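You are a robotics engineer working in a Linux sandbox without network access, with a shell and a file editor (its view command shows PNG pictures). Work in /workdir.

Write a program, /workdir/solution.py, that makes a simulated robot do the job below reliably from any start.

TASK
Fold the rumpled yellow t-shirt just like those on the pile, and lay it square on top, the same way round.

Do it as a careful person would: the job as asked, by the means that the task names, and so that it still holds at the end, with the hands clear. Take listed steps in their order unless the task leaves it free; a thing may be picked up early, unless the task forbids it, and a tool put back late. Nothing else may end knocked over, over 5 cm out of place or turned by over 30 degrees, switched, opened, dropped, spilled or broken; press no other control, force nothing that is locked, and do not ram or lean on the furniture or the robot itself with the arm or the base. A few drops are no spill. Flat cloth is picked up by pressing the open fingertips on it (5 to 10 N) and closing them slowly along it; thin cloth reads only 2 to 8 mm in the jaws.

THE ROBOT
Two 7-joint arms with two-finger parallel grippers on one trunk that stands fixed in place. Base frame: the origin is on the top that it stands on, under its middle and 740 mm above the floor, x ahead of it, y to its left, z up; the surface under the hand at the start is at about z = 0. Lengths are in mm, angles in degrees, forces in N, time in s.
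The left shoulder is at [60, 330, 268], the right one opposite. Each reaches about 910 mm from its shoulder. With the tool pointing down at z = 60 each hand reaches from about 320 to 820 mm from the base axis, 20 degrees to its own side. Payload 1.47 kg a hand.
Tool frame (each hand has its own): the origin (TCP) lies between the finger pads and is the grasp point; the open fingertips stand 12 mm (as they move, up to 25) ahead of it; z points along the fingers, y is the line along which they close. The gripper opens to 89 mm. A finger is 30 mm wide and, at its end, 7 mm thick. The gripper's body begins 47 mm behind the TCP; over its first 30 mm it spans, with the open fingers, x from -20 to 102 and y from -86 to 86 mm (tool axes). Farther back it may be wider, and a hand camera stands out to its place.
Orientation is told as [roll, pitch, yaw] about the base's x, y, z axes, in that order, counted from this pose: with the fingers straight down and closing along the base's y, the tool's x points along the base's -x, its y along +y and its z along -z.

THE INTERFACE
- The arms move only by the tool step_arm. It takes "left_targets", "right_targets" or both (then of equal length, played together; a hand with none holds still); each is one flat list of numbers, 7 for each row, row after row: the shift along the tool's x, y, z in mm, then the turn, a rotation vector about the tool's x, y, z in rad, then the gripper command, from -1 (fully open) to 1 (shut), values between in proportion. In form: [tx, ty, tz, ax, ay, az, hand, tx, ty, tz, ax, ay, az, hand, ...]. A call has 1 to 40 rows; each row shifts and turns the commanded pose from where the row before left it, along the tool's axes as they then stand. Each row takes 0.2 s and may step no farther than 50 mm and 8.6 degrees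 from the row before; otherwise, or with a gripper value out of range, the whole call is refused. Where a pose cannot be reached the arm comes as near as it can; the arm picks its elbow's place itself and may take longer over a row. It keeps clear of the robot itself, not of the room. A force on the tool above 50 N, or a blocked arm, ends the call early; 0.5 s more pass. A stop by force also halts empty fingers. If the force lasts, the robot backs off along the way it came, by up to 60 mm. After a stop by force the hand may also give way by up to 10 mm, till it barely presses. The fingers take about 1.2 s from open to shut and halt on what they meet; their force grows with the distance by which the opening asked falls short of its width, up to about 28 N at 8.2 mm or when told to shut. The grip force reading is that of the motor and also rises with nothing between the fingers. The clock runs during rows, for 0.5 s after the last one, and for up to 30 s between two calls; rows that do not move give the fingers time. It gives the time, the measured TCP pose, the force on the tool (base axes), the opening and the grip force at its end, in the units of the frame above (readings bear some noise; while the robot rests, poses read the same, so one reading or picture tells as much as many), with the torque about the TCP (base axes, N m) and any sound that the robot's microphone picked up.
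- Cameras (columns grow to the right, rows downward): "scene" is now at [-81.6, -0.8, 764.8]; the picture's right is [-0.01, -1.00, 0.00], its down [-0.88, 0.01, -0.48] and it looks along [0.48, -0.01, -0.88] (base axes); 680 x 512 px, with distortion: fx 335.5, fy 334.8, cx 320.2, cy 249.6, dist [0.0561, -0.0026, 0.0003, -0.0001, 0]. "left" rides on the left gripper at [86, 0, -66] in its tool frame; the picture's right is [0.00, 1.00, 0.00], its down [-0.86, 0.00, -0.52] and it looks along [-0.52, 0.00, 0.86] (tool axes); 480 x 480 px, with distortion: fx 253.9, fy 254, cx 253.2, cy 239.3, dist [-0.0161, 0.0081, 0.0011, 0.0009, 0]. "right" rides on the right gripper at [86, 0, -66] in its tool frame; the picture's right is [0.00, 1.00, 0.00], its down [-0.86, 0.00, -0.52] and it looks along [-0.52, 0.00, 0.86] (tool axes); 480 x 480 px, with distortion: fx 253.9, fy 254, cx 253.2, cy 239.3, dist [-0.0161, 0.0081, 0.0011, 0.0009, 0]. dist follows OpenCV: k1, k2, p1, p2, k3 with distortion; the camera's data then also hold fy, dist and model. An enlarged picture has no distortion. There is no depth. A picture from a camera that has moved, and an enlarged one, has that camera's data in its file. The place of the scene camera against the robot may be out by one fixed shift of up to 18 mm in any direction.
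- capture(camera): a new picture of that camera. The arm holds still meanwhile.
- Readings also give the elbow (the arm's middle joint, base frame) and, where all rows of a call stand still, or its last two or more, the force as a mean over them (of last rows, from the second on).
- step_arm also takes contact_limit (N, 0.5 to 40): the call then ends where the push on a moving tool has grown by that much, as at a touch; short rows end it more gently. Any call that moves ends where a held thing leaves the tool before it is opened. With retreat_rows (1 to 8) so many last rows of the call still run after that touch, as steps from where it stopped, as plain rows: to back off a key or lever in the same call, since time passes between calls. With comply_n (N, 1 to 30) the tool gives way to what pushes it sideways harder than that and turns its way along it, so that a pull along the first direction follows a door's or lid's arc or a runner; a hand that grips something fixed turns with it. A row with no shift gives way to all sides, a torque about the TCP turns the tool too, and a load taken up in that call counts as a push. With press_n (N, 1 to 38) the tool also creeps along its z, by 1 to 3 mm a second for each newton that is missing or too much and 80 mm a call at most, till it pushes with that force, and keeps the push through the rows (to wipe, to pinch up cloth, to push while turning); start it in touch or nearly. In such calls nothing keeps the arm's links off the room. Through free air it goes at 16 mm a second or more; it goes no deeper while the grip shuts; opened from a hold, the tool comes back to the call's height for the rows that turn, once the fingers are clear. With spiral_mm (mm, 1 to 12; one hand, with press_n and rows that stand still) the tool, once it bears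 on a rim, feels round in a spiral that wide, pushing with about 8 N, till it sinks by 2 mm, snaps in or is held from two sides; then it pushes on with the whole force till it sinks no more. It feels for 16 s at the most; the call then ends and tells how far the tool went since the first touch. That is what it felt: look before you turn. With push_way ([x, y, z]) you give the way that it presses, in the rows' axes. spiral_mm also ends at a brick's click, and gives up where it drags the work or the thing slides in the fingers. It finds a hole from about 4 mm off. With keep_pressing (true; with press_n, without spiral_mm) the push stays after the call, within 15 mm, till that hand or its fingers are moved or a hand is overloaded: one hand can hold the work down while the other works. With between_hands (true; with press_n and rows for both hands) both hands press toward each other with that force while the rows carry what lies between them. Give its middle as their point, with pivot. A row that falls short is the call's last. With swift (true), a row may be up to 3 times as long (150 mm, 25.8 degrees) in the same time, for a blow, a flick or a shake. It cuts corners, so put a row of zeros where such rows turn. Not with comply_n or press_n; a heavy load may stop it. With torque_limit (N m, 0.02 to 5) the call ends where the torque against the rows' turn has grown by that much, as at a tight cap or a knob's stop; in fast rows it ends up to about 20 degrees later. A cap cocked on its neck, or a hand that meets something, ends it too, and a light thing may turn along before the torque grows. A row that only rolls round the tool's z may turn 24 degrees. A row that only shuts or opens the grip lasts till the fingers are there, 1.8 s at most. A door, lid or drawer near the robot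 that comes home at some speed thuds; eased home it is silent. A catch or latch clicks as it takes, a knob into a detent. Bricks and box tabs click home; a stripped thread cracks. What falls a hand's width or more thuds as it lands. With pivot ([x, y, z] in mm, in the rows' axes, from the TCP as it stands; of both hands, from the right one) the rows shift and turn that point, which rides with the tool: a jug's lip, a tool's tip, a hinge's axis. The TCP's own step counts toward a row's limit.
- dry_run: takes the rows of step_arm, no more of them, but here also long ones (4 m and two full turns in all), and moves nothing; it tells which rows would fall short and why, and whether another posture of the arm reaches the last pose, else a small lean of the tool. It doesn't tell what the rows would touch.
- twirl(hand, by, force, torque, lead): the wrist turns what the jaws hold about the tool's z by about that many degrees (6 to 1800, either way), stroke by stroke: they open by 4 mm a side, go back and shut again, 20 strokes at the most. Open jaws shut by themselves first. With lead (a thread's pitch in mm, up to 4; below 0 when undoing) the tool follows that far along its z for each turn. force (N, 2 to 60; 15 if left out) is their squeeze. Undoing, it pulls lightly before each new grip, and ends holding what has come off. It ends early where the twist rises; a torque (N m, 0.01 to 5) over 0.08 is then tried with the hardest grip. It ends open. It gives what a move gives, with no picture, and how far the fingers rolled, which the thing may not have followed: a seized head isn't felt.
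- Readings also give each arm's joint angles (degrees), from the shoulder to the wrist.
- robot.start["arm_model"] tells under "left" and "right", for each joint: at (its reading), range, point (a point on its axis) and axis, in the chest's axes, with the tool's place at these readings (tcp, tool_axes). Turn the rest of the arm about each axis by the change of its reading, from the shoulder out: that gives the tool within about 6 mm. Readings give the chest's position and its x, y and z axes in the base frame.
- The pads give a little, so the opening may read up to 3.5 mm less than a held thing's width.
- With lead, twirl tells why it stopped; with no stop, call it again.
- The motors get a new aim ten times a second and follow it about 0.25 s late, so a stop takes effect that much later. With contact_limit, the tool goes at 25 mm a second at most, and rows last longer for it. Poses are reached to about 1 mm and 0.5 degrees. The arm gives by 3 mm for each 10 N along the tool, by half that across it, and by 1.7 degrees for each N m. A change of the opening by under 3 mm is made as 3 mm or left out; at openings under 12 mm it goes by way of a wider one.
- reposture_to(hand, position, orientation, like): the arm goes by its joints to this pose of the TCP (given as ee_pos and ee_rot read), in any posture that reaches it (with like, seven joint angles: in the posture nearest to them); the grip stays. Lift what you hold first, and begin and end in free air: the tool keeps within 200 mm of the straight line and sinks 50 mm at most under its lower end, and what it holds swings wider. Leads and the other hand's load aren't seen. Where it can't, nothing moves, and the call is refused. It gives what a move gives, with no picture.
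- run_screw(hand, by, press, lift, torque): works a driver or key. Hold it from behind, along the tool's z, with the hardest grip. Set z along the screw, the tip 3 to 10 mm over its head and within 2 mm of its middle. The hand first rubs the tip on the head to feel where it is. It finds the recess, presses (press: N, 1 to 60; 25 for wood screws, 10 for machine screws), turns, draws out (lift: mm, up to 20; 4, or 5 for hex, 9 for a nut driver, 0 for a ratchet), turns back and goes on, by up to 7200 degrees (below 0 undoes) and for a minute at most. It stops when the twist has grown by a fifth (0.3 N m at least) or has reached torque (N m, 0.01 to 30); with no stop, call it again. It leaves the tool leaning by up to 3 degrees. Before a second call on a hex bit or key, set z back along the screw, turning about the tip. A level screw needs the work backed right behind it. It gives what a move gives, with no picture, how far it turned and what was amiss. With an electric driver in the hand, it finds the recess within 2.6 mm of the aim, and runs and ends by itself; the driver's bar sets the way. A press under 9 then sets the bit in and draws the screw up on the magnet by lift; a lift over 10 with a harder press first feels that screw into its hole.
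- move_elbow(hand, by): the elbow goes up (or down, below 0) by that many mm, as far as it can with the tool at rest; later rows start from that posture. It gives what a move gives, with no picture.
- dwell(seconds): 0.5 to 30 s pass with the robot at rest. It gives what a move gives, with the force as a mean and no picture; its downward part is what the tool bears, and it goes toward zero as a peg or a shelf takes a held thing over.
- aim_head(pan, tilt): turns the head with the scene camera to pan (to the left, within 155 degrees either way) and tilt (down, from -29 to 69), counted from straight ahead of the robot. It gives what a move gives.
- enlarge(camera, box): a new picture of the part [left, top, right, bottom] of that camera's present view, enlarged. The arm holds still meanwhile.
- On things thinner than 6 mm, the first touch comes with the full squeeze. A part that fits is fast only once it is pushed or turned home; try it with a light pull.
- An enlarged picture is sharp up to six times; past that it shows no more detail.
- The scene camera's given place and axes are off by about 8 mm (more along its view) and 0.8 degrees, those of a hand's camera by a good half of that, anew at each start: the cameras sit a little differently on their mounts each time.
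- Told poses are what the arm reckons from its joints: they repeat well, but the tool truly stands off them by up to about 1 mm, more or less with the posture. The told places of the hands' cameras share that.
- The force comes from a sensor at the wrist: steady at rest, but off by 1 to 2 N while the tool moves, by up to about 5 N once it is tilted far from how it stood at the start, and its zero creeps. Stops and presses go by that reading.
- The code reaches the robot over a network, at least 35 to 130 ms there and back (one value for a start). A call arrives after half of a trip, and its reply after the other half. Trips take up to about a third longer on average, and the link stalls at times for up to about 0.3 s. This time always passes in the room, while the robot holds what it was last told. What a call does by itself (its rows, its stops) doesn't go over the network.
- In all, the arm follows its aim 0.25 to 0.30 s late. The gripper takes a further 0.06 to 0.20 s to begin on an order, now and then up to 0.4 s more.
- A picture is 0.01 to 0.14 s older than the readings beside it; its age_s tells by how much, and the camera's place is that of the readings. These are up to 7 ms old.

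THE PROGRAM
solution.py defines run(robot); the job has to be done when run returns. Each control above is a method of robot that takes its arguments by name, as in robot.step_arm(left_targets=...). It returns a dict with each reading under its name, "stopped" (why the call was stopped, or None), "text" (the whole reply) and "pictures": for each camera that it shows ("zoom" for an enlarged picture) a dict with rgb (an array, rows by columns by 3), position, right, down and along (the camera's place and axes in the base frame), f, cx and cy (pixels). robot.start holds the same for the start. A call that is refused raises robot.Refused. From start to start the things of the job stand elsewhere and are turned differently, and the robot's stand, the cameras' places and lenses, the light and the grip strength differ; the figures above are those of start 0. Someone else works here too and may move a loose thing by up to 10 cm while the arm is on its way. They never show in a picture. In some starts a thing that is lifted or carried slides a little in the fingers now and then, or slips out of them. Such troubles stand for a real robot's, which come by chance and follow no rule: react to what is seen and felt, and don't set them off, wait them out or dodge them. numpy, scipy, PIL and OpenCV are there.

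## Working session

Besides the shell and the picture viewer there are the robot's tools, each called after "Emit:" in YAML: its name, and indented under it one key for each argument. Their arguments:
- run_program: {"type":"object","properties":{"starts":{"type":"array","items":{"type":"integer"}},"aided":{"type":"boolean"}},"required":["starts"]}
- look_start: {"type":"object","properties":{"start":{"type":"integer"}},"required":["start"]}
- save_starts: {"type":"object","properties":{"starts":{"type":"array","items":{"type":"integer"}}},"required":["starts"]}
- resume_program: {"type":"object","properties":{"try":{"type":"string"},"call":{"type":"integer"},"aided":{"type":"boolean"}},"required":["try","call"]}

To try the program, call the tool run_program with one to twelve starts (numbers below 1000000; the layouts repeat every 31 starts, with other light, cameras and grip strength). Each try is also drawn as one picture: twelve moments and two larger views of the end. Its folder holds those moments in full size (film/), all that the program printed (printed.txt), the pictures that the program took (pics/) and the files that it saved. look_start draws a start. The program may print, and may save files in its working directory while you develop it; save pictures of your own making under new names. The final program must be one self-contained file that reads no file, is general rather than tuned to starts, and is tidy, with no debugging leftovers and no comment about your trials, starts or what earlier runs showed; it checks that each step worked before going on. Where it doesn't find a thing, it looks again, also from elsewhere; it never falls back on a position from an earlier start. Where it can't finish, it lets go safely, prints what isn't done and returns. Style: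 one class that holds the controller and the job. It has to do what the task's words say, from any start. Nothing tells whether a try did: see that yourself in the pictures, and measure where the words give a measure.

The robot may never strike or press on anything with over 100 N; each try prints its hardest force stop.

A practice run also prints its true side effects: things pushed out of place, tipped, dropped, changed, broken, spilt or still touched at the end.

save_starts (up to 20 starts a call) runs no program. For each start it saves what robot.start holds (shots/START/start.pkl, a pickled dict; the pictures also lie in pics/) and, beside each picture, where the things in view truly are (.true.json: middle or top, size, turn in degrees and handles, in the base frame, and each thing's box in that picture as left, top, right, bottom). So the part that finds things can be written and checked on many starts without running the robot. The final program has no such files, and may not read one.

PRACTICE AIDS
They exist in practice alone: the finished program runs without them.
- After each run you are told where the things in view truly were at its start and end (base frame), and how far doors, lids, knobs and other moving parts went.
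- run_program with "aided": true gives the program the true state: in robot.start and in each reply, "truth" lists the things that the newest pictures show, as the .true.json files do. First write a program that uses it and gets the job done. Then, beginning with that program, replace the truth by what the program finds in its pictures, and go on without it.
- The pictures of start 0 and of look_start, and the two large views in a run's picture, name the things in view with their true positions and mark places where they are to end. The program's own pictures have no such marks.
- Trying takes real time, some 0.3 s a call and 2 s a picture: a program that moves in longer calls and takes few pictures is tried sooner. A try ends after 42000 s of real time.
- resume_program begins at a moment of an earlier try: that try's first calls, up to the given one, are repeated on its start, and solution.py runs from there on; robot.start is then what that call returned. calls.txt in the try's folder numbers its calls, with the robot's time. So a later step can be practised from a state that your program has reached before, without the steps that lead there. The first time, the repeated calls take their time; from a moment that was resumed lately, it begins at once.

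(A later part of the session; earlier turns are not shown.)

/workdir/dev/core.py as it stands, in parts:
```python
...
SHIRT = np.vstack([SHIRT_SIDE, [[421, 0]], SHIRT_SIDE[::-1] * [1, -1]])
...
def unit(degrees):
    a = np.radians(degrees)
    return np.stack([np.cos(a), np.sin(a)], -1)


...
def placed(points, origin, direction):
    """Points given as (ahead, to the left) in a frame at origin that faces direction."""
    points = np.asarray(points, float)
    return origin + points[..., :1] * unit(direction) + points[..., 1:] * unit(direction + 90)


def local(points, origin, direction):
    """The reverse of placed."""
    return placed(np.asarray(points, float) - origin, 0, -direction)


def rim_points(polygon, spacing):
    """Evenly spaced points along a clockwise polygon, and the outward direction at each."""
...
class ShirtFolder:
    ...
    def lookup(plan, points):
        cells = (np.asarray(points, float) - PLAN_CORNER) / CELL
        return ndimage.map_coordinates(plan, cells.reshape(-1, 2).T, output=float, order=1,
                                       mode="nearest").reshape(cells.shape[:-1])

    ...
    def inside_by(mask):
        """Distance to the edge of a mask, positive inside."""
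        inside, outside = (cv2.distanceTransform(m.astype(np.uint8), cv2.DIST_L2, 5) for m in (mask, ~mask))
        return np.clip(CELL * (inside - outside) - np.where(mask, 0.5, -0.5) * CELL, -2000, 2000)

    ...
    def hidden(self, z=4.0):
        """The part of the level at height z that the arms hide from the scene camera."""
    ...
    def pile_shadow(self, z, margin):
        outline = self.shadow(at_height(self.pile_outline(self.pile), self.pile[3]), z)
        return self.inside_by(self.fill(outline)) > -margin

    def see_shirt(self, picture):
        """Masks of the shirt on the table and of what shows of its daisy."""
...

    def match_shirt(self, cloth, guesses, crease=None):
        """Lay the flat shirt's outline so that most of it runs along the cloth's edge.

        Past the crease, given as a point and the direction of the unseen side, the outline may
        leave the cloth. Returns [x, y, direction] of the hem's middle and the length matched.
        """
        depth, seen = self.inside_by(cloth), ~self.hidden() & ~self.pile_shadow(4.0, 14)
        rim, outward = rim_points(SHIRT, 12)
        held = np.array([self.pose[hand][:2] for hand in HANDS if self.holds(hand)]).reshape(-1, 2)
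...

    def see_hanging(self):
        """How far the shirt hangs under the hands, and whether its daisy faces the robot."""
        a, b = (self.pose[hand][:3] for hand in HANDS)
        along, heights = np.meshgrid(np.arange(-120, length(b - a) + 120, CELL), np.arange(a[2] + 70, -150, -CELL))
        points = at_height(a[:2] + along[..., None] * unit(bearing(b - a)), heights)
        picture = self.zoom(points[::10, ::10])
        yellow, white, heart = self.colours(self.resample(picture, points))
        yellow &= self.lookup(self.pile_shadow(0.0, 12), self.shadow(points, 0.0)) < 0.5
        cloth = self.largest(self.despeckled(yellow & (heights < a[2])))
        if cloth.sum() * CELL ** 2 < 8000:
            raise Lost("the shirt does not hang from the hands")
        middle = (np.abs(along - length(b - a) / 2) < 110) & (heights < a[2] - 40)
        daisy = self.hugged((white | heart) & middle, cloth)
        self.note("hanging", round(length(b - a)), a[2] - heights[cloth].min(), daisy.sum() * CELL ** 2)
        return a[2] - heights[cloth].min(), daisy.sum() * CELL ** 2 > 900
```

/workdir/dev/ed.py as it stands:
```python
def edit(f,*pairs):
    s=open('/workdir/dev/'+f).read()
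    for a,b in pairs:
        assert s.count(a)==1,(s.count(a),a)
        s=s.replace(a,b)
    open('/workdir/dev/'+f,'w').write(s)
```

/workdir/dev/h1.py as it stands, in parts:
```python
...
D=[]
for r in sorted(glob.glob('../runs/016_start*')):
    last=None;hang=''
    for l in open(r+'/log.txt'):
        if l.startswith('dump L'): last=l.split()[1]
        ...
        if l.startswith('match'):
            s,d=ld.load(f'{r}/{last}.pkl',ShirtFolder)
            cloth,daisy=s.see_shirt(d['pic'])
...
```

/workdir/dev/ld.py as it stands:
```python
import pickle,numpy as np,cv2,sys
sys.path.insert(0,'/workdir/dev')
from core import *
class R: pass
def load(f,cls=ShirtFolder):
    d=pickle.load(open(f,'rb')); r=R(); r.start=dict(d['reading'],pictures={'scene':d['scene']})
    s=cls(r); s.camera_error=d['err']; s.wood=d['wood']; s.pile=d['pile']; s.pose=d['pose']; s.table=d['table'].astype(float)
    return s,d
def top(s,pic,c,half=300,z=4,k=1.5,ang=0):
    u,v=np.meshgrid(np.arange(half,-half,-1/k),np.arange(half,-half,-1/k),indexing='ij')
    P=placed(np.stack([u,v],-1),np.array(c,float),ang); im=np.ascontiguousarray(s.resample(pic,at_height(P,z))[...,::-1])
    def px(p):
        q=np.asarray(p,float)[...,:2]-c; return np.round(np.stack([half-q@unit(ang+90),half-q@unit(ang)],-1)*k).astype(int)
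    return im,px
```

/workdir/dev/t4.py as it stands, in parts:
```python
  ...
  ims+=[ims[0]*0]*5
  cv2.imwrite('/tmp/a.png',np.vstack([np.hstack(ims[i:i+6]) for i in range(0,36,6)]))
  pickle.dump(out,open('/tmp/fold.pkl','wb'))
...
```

View /tmp/d0.png

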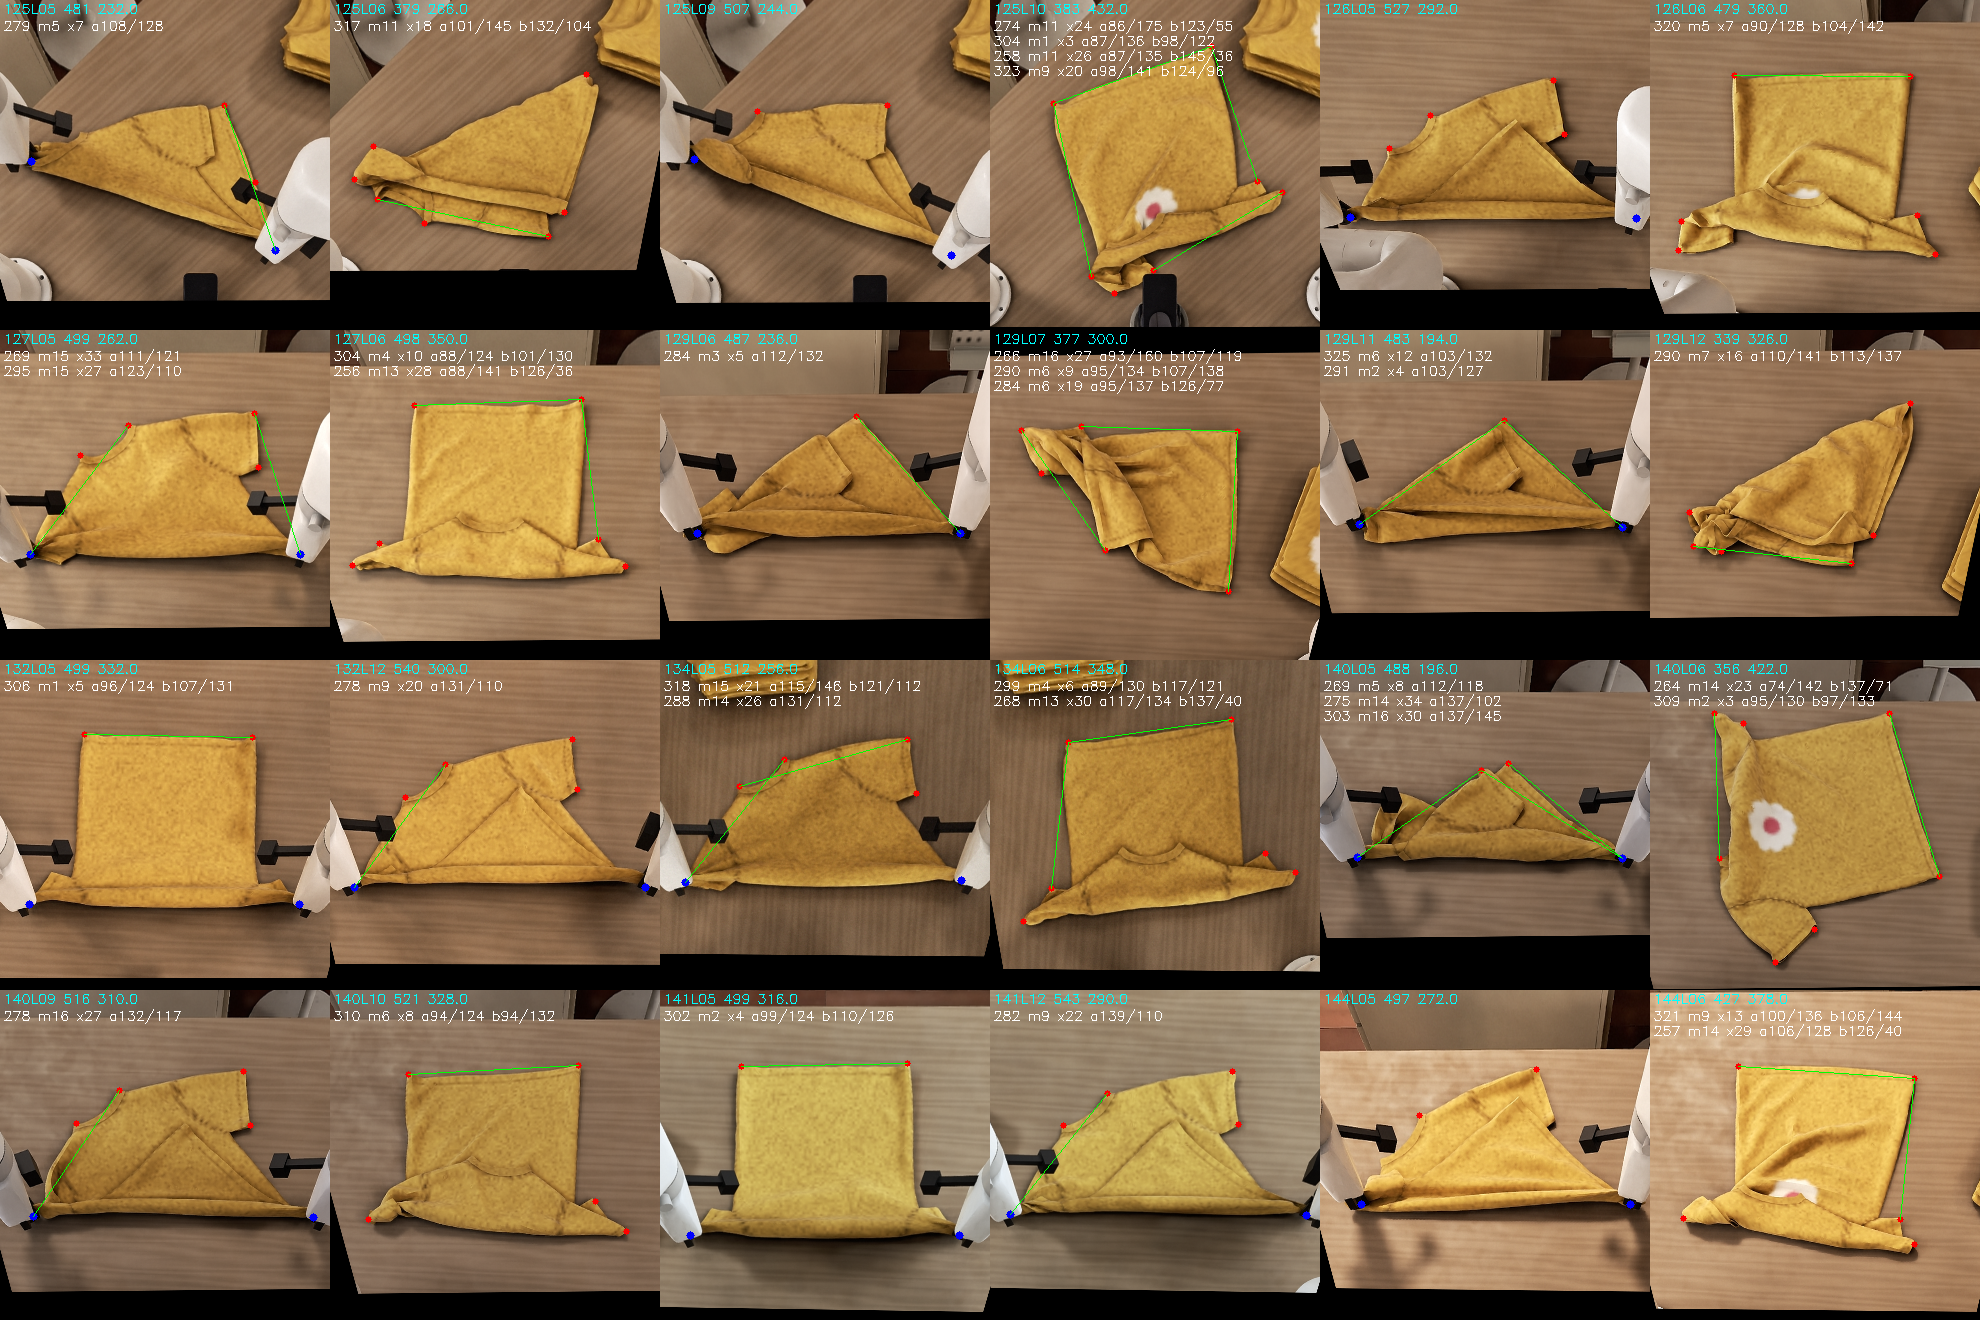

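View /tmp/d1.png

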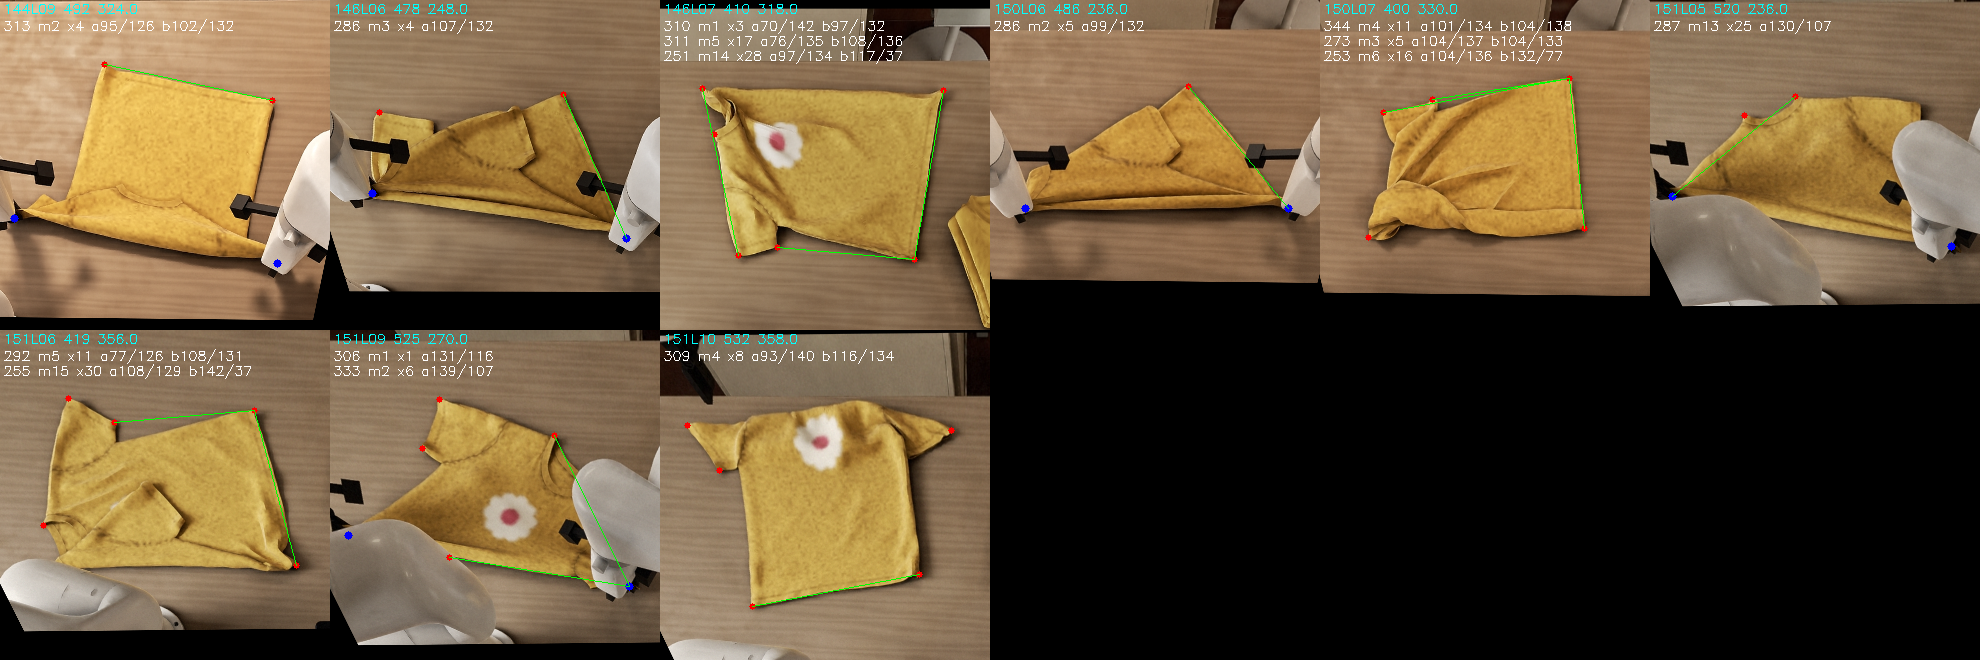

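```bash
cd /workdir/dev; cp core.py core_v3.py; cp job.py job_v3.py; cat > /tmp/e.py <<'E'
from ed import edit
s=open('core.py').read()
a=s.index("    def match_shirt("); b=s.index("    def see_hanging(")
s=s[:a]+'''    def match_shirt(self, cloth, frame):
        """Fit the flat shirt's sides, shoulders and collar to the cloth's edge, starting from a frame.

        Returns [x, y, direction] of the hem's middle and the share of those edges that is matched.
        """
        depth, seen = self.inside_by(cloth), ~self.hidden() & ~self.pile_shadow(4.0, 14)
        rim, outward = rim_points(SHIRT, 10)
        steady = (rim[:, 0] > 380) | ((rim[:, 0] > 60) & (rim[:, 0] < 230))
        rim, outward = rim[steady], outward[steady]

        def score(frames):
            origin, direction = frames[..., None, :2], frames[..., None, 2]
            points, across = placed(rim, origin, direction), 6 * unit(outward + direction)
            inner, outer = self.lookup(depth, points - across), self.lookup(depth, points + across)
            along = np.clip(1.1 - np.abs(inner + outer) / 44, 0, 1) * (inner - outer > 7)
            return (along * self.lookup(seen, points)).mean(-1)

        frames = np.array([np.r_[placed([x, y], frame[:2], frame[2]), frame[2] + a]
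                           for x in range(-75, 31, 15) for y in range(-30, 31, 15) for a in range(-9, 10, 3)])
        frames = frames[np.argsort(-score(frames))[:10]]
        nudges = np.indices((3, 3, 3)).reshape(3, -1).T - 1
        for size in (8, 4, 4, 2, 1):
            middles = placed([300, 0], frames[:, :2], frames[:, 2])[:, None] + size * nudges[:, :2]
            directions = frames[:, 2:] + 0.25 * size * nudges[:, 2]
            trials = np.dstack([placed([-300, 0], middles, directions), directions])
            scores = score(trials)
            frames = trials[np.arange(len(frames)), scores.argmax(1)]
        return frames[scores.max(1).argmax()], scores.max()

'''+s[b:]
open('core.py','w').write(s)
E
PYTHONPATH=. python3 /tmp/e.py
cat > h3.py <<'E'
import re,glob,pickle,sys,numpy as np,cv2
exec(open('core.py').read()+open('job.py').read())
import ld
ims=[]
for r in sorted(glob.glob('../runs/016_start*')):
    last=None
    for l in open(r+'/log.txt'):
        if l.startswith('dump L'): last=l.split()[1]
        if l.startswith('place'): fr=np.array(re.findall(r'\[(.*?)\]',l)[0].split(),float)
        if l.startswith('flat'):
            s,d=ld.load(f'{r}/{last}.pkl',ShirtFolder)
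            cloth,daisy=s.see_shirt(d['pic']); sh,m=s.match_shirt(cloth,fr)
            im,px=ld.top(s,d['pic'],placed([220,0],sh[:2],sh[2]),290,k=.57,ang=sh[2])
            cv2.polylines(im,[px(placed(SHIRT,sh[:2],sh[2])).astype('int32')],True,(255,0,0))
            L=local(s.grid[cloth],sh[:2],sh[2]); hem=[L[abs(L[:,1]-t)<10,0].min() if (abs(L[:,1]-t)<10).any() else 999 for t in(-110,0,110)]
            trunk=[[a,t] for a in range(50,400,12) for t in range(-110,111,10)]
            cov=s.lookup(cloth,placed(trunk,sh[:2],sh[2])).mean()
            cv2.putText(im,f"{r[-3:]}{last} m{m:.2f} c{cov:.3f} h{np.round(hem).astype(int)}",(3,13),0,.45,(255,255,0),1); ims.append(im[:330,:330])
while len(ims)%6: ims.append(ims[0]*0)
cv2.imwrite('/tmp/a.png',np.vstack([np.hstack(ims[i:i+6]) for i in range(0,len(ims),6)]))
E
python3 h3.py
```

```text
(no output)
```

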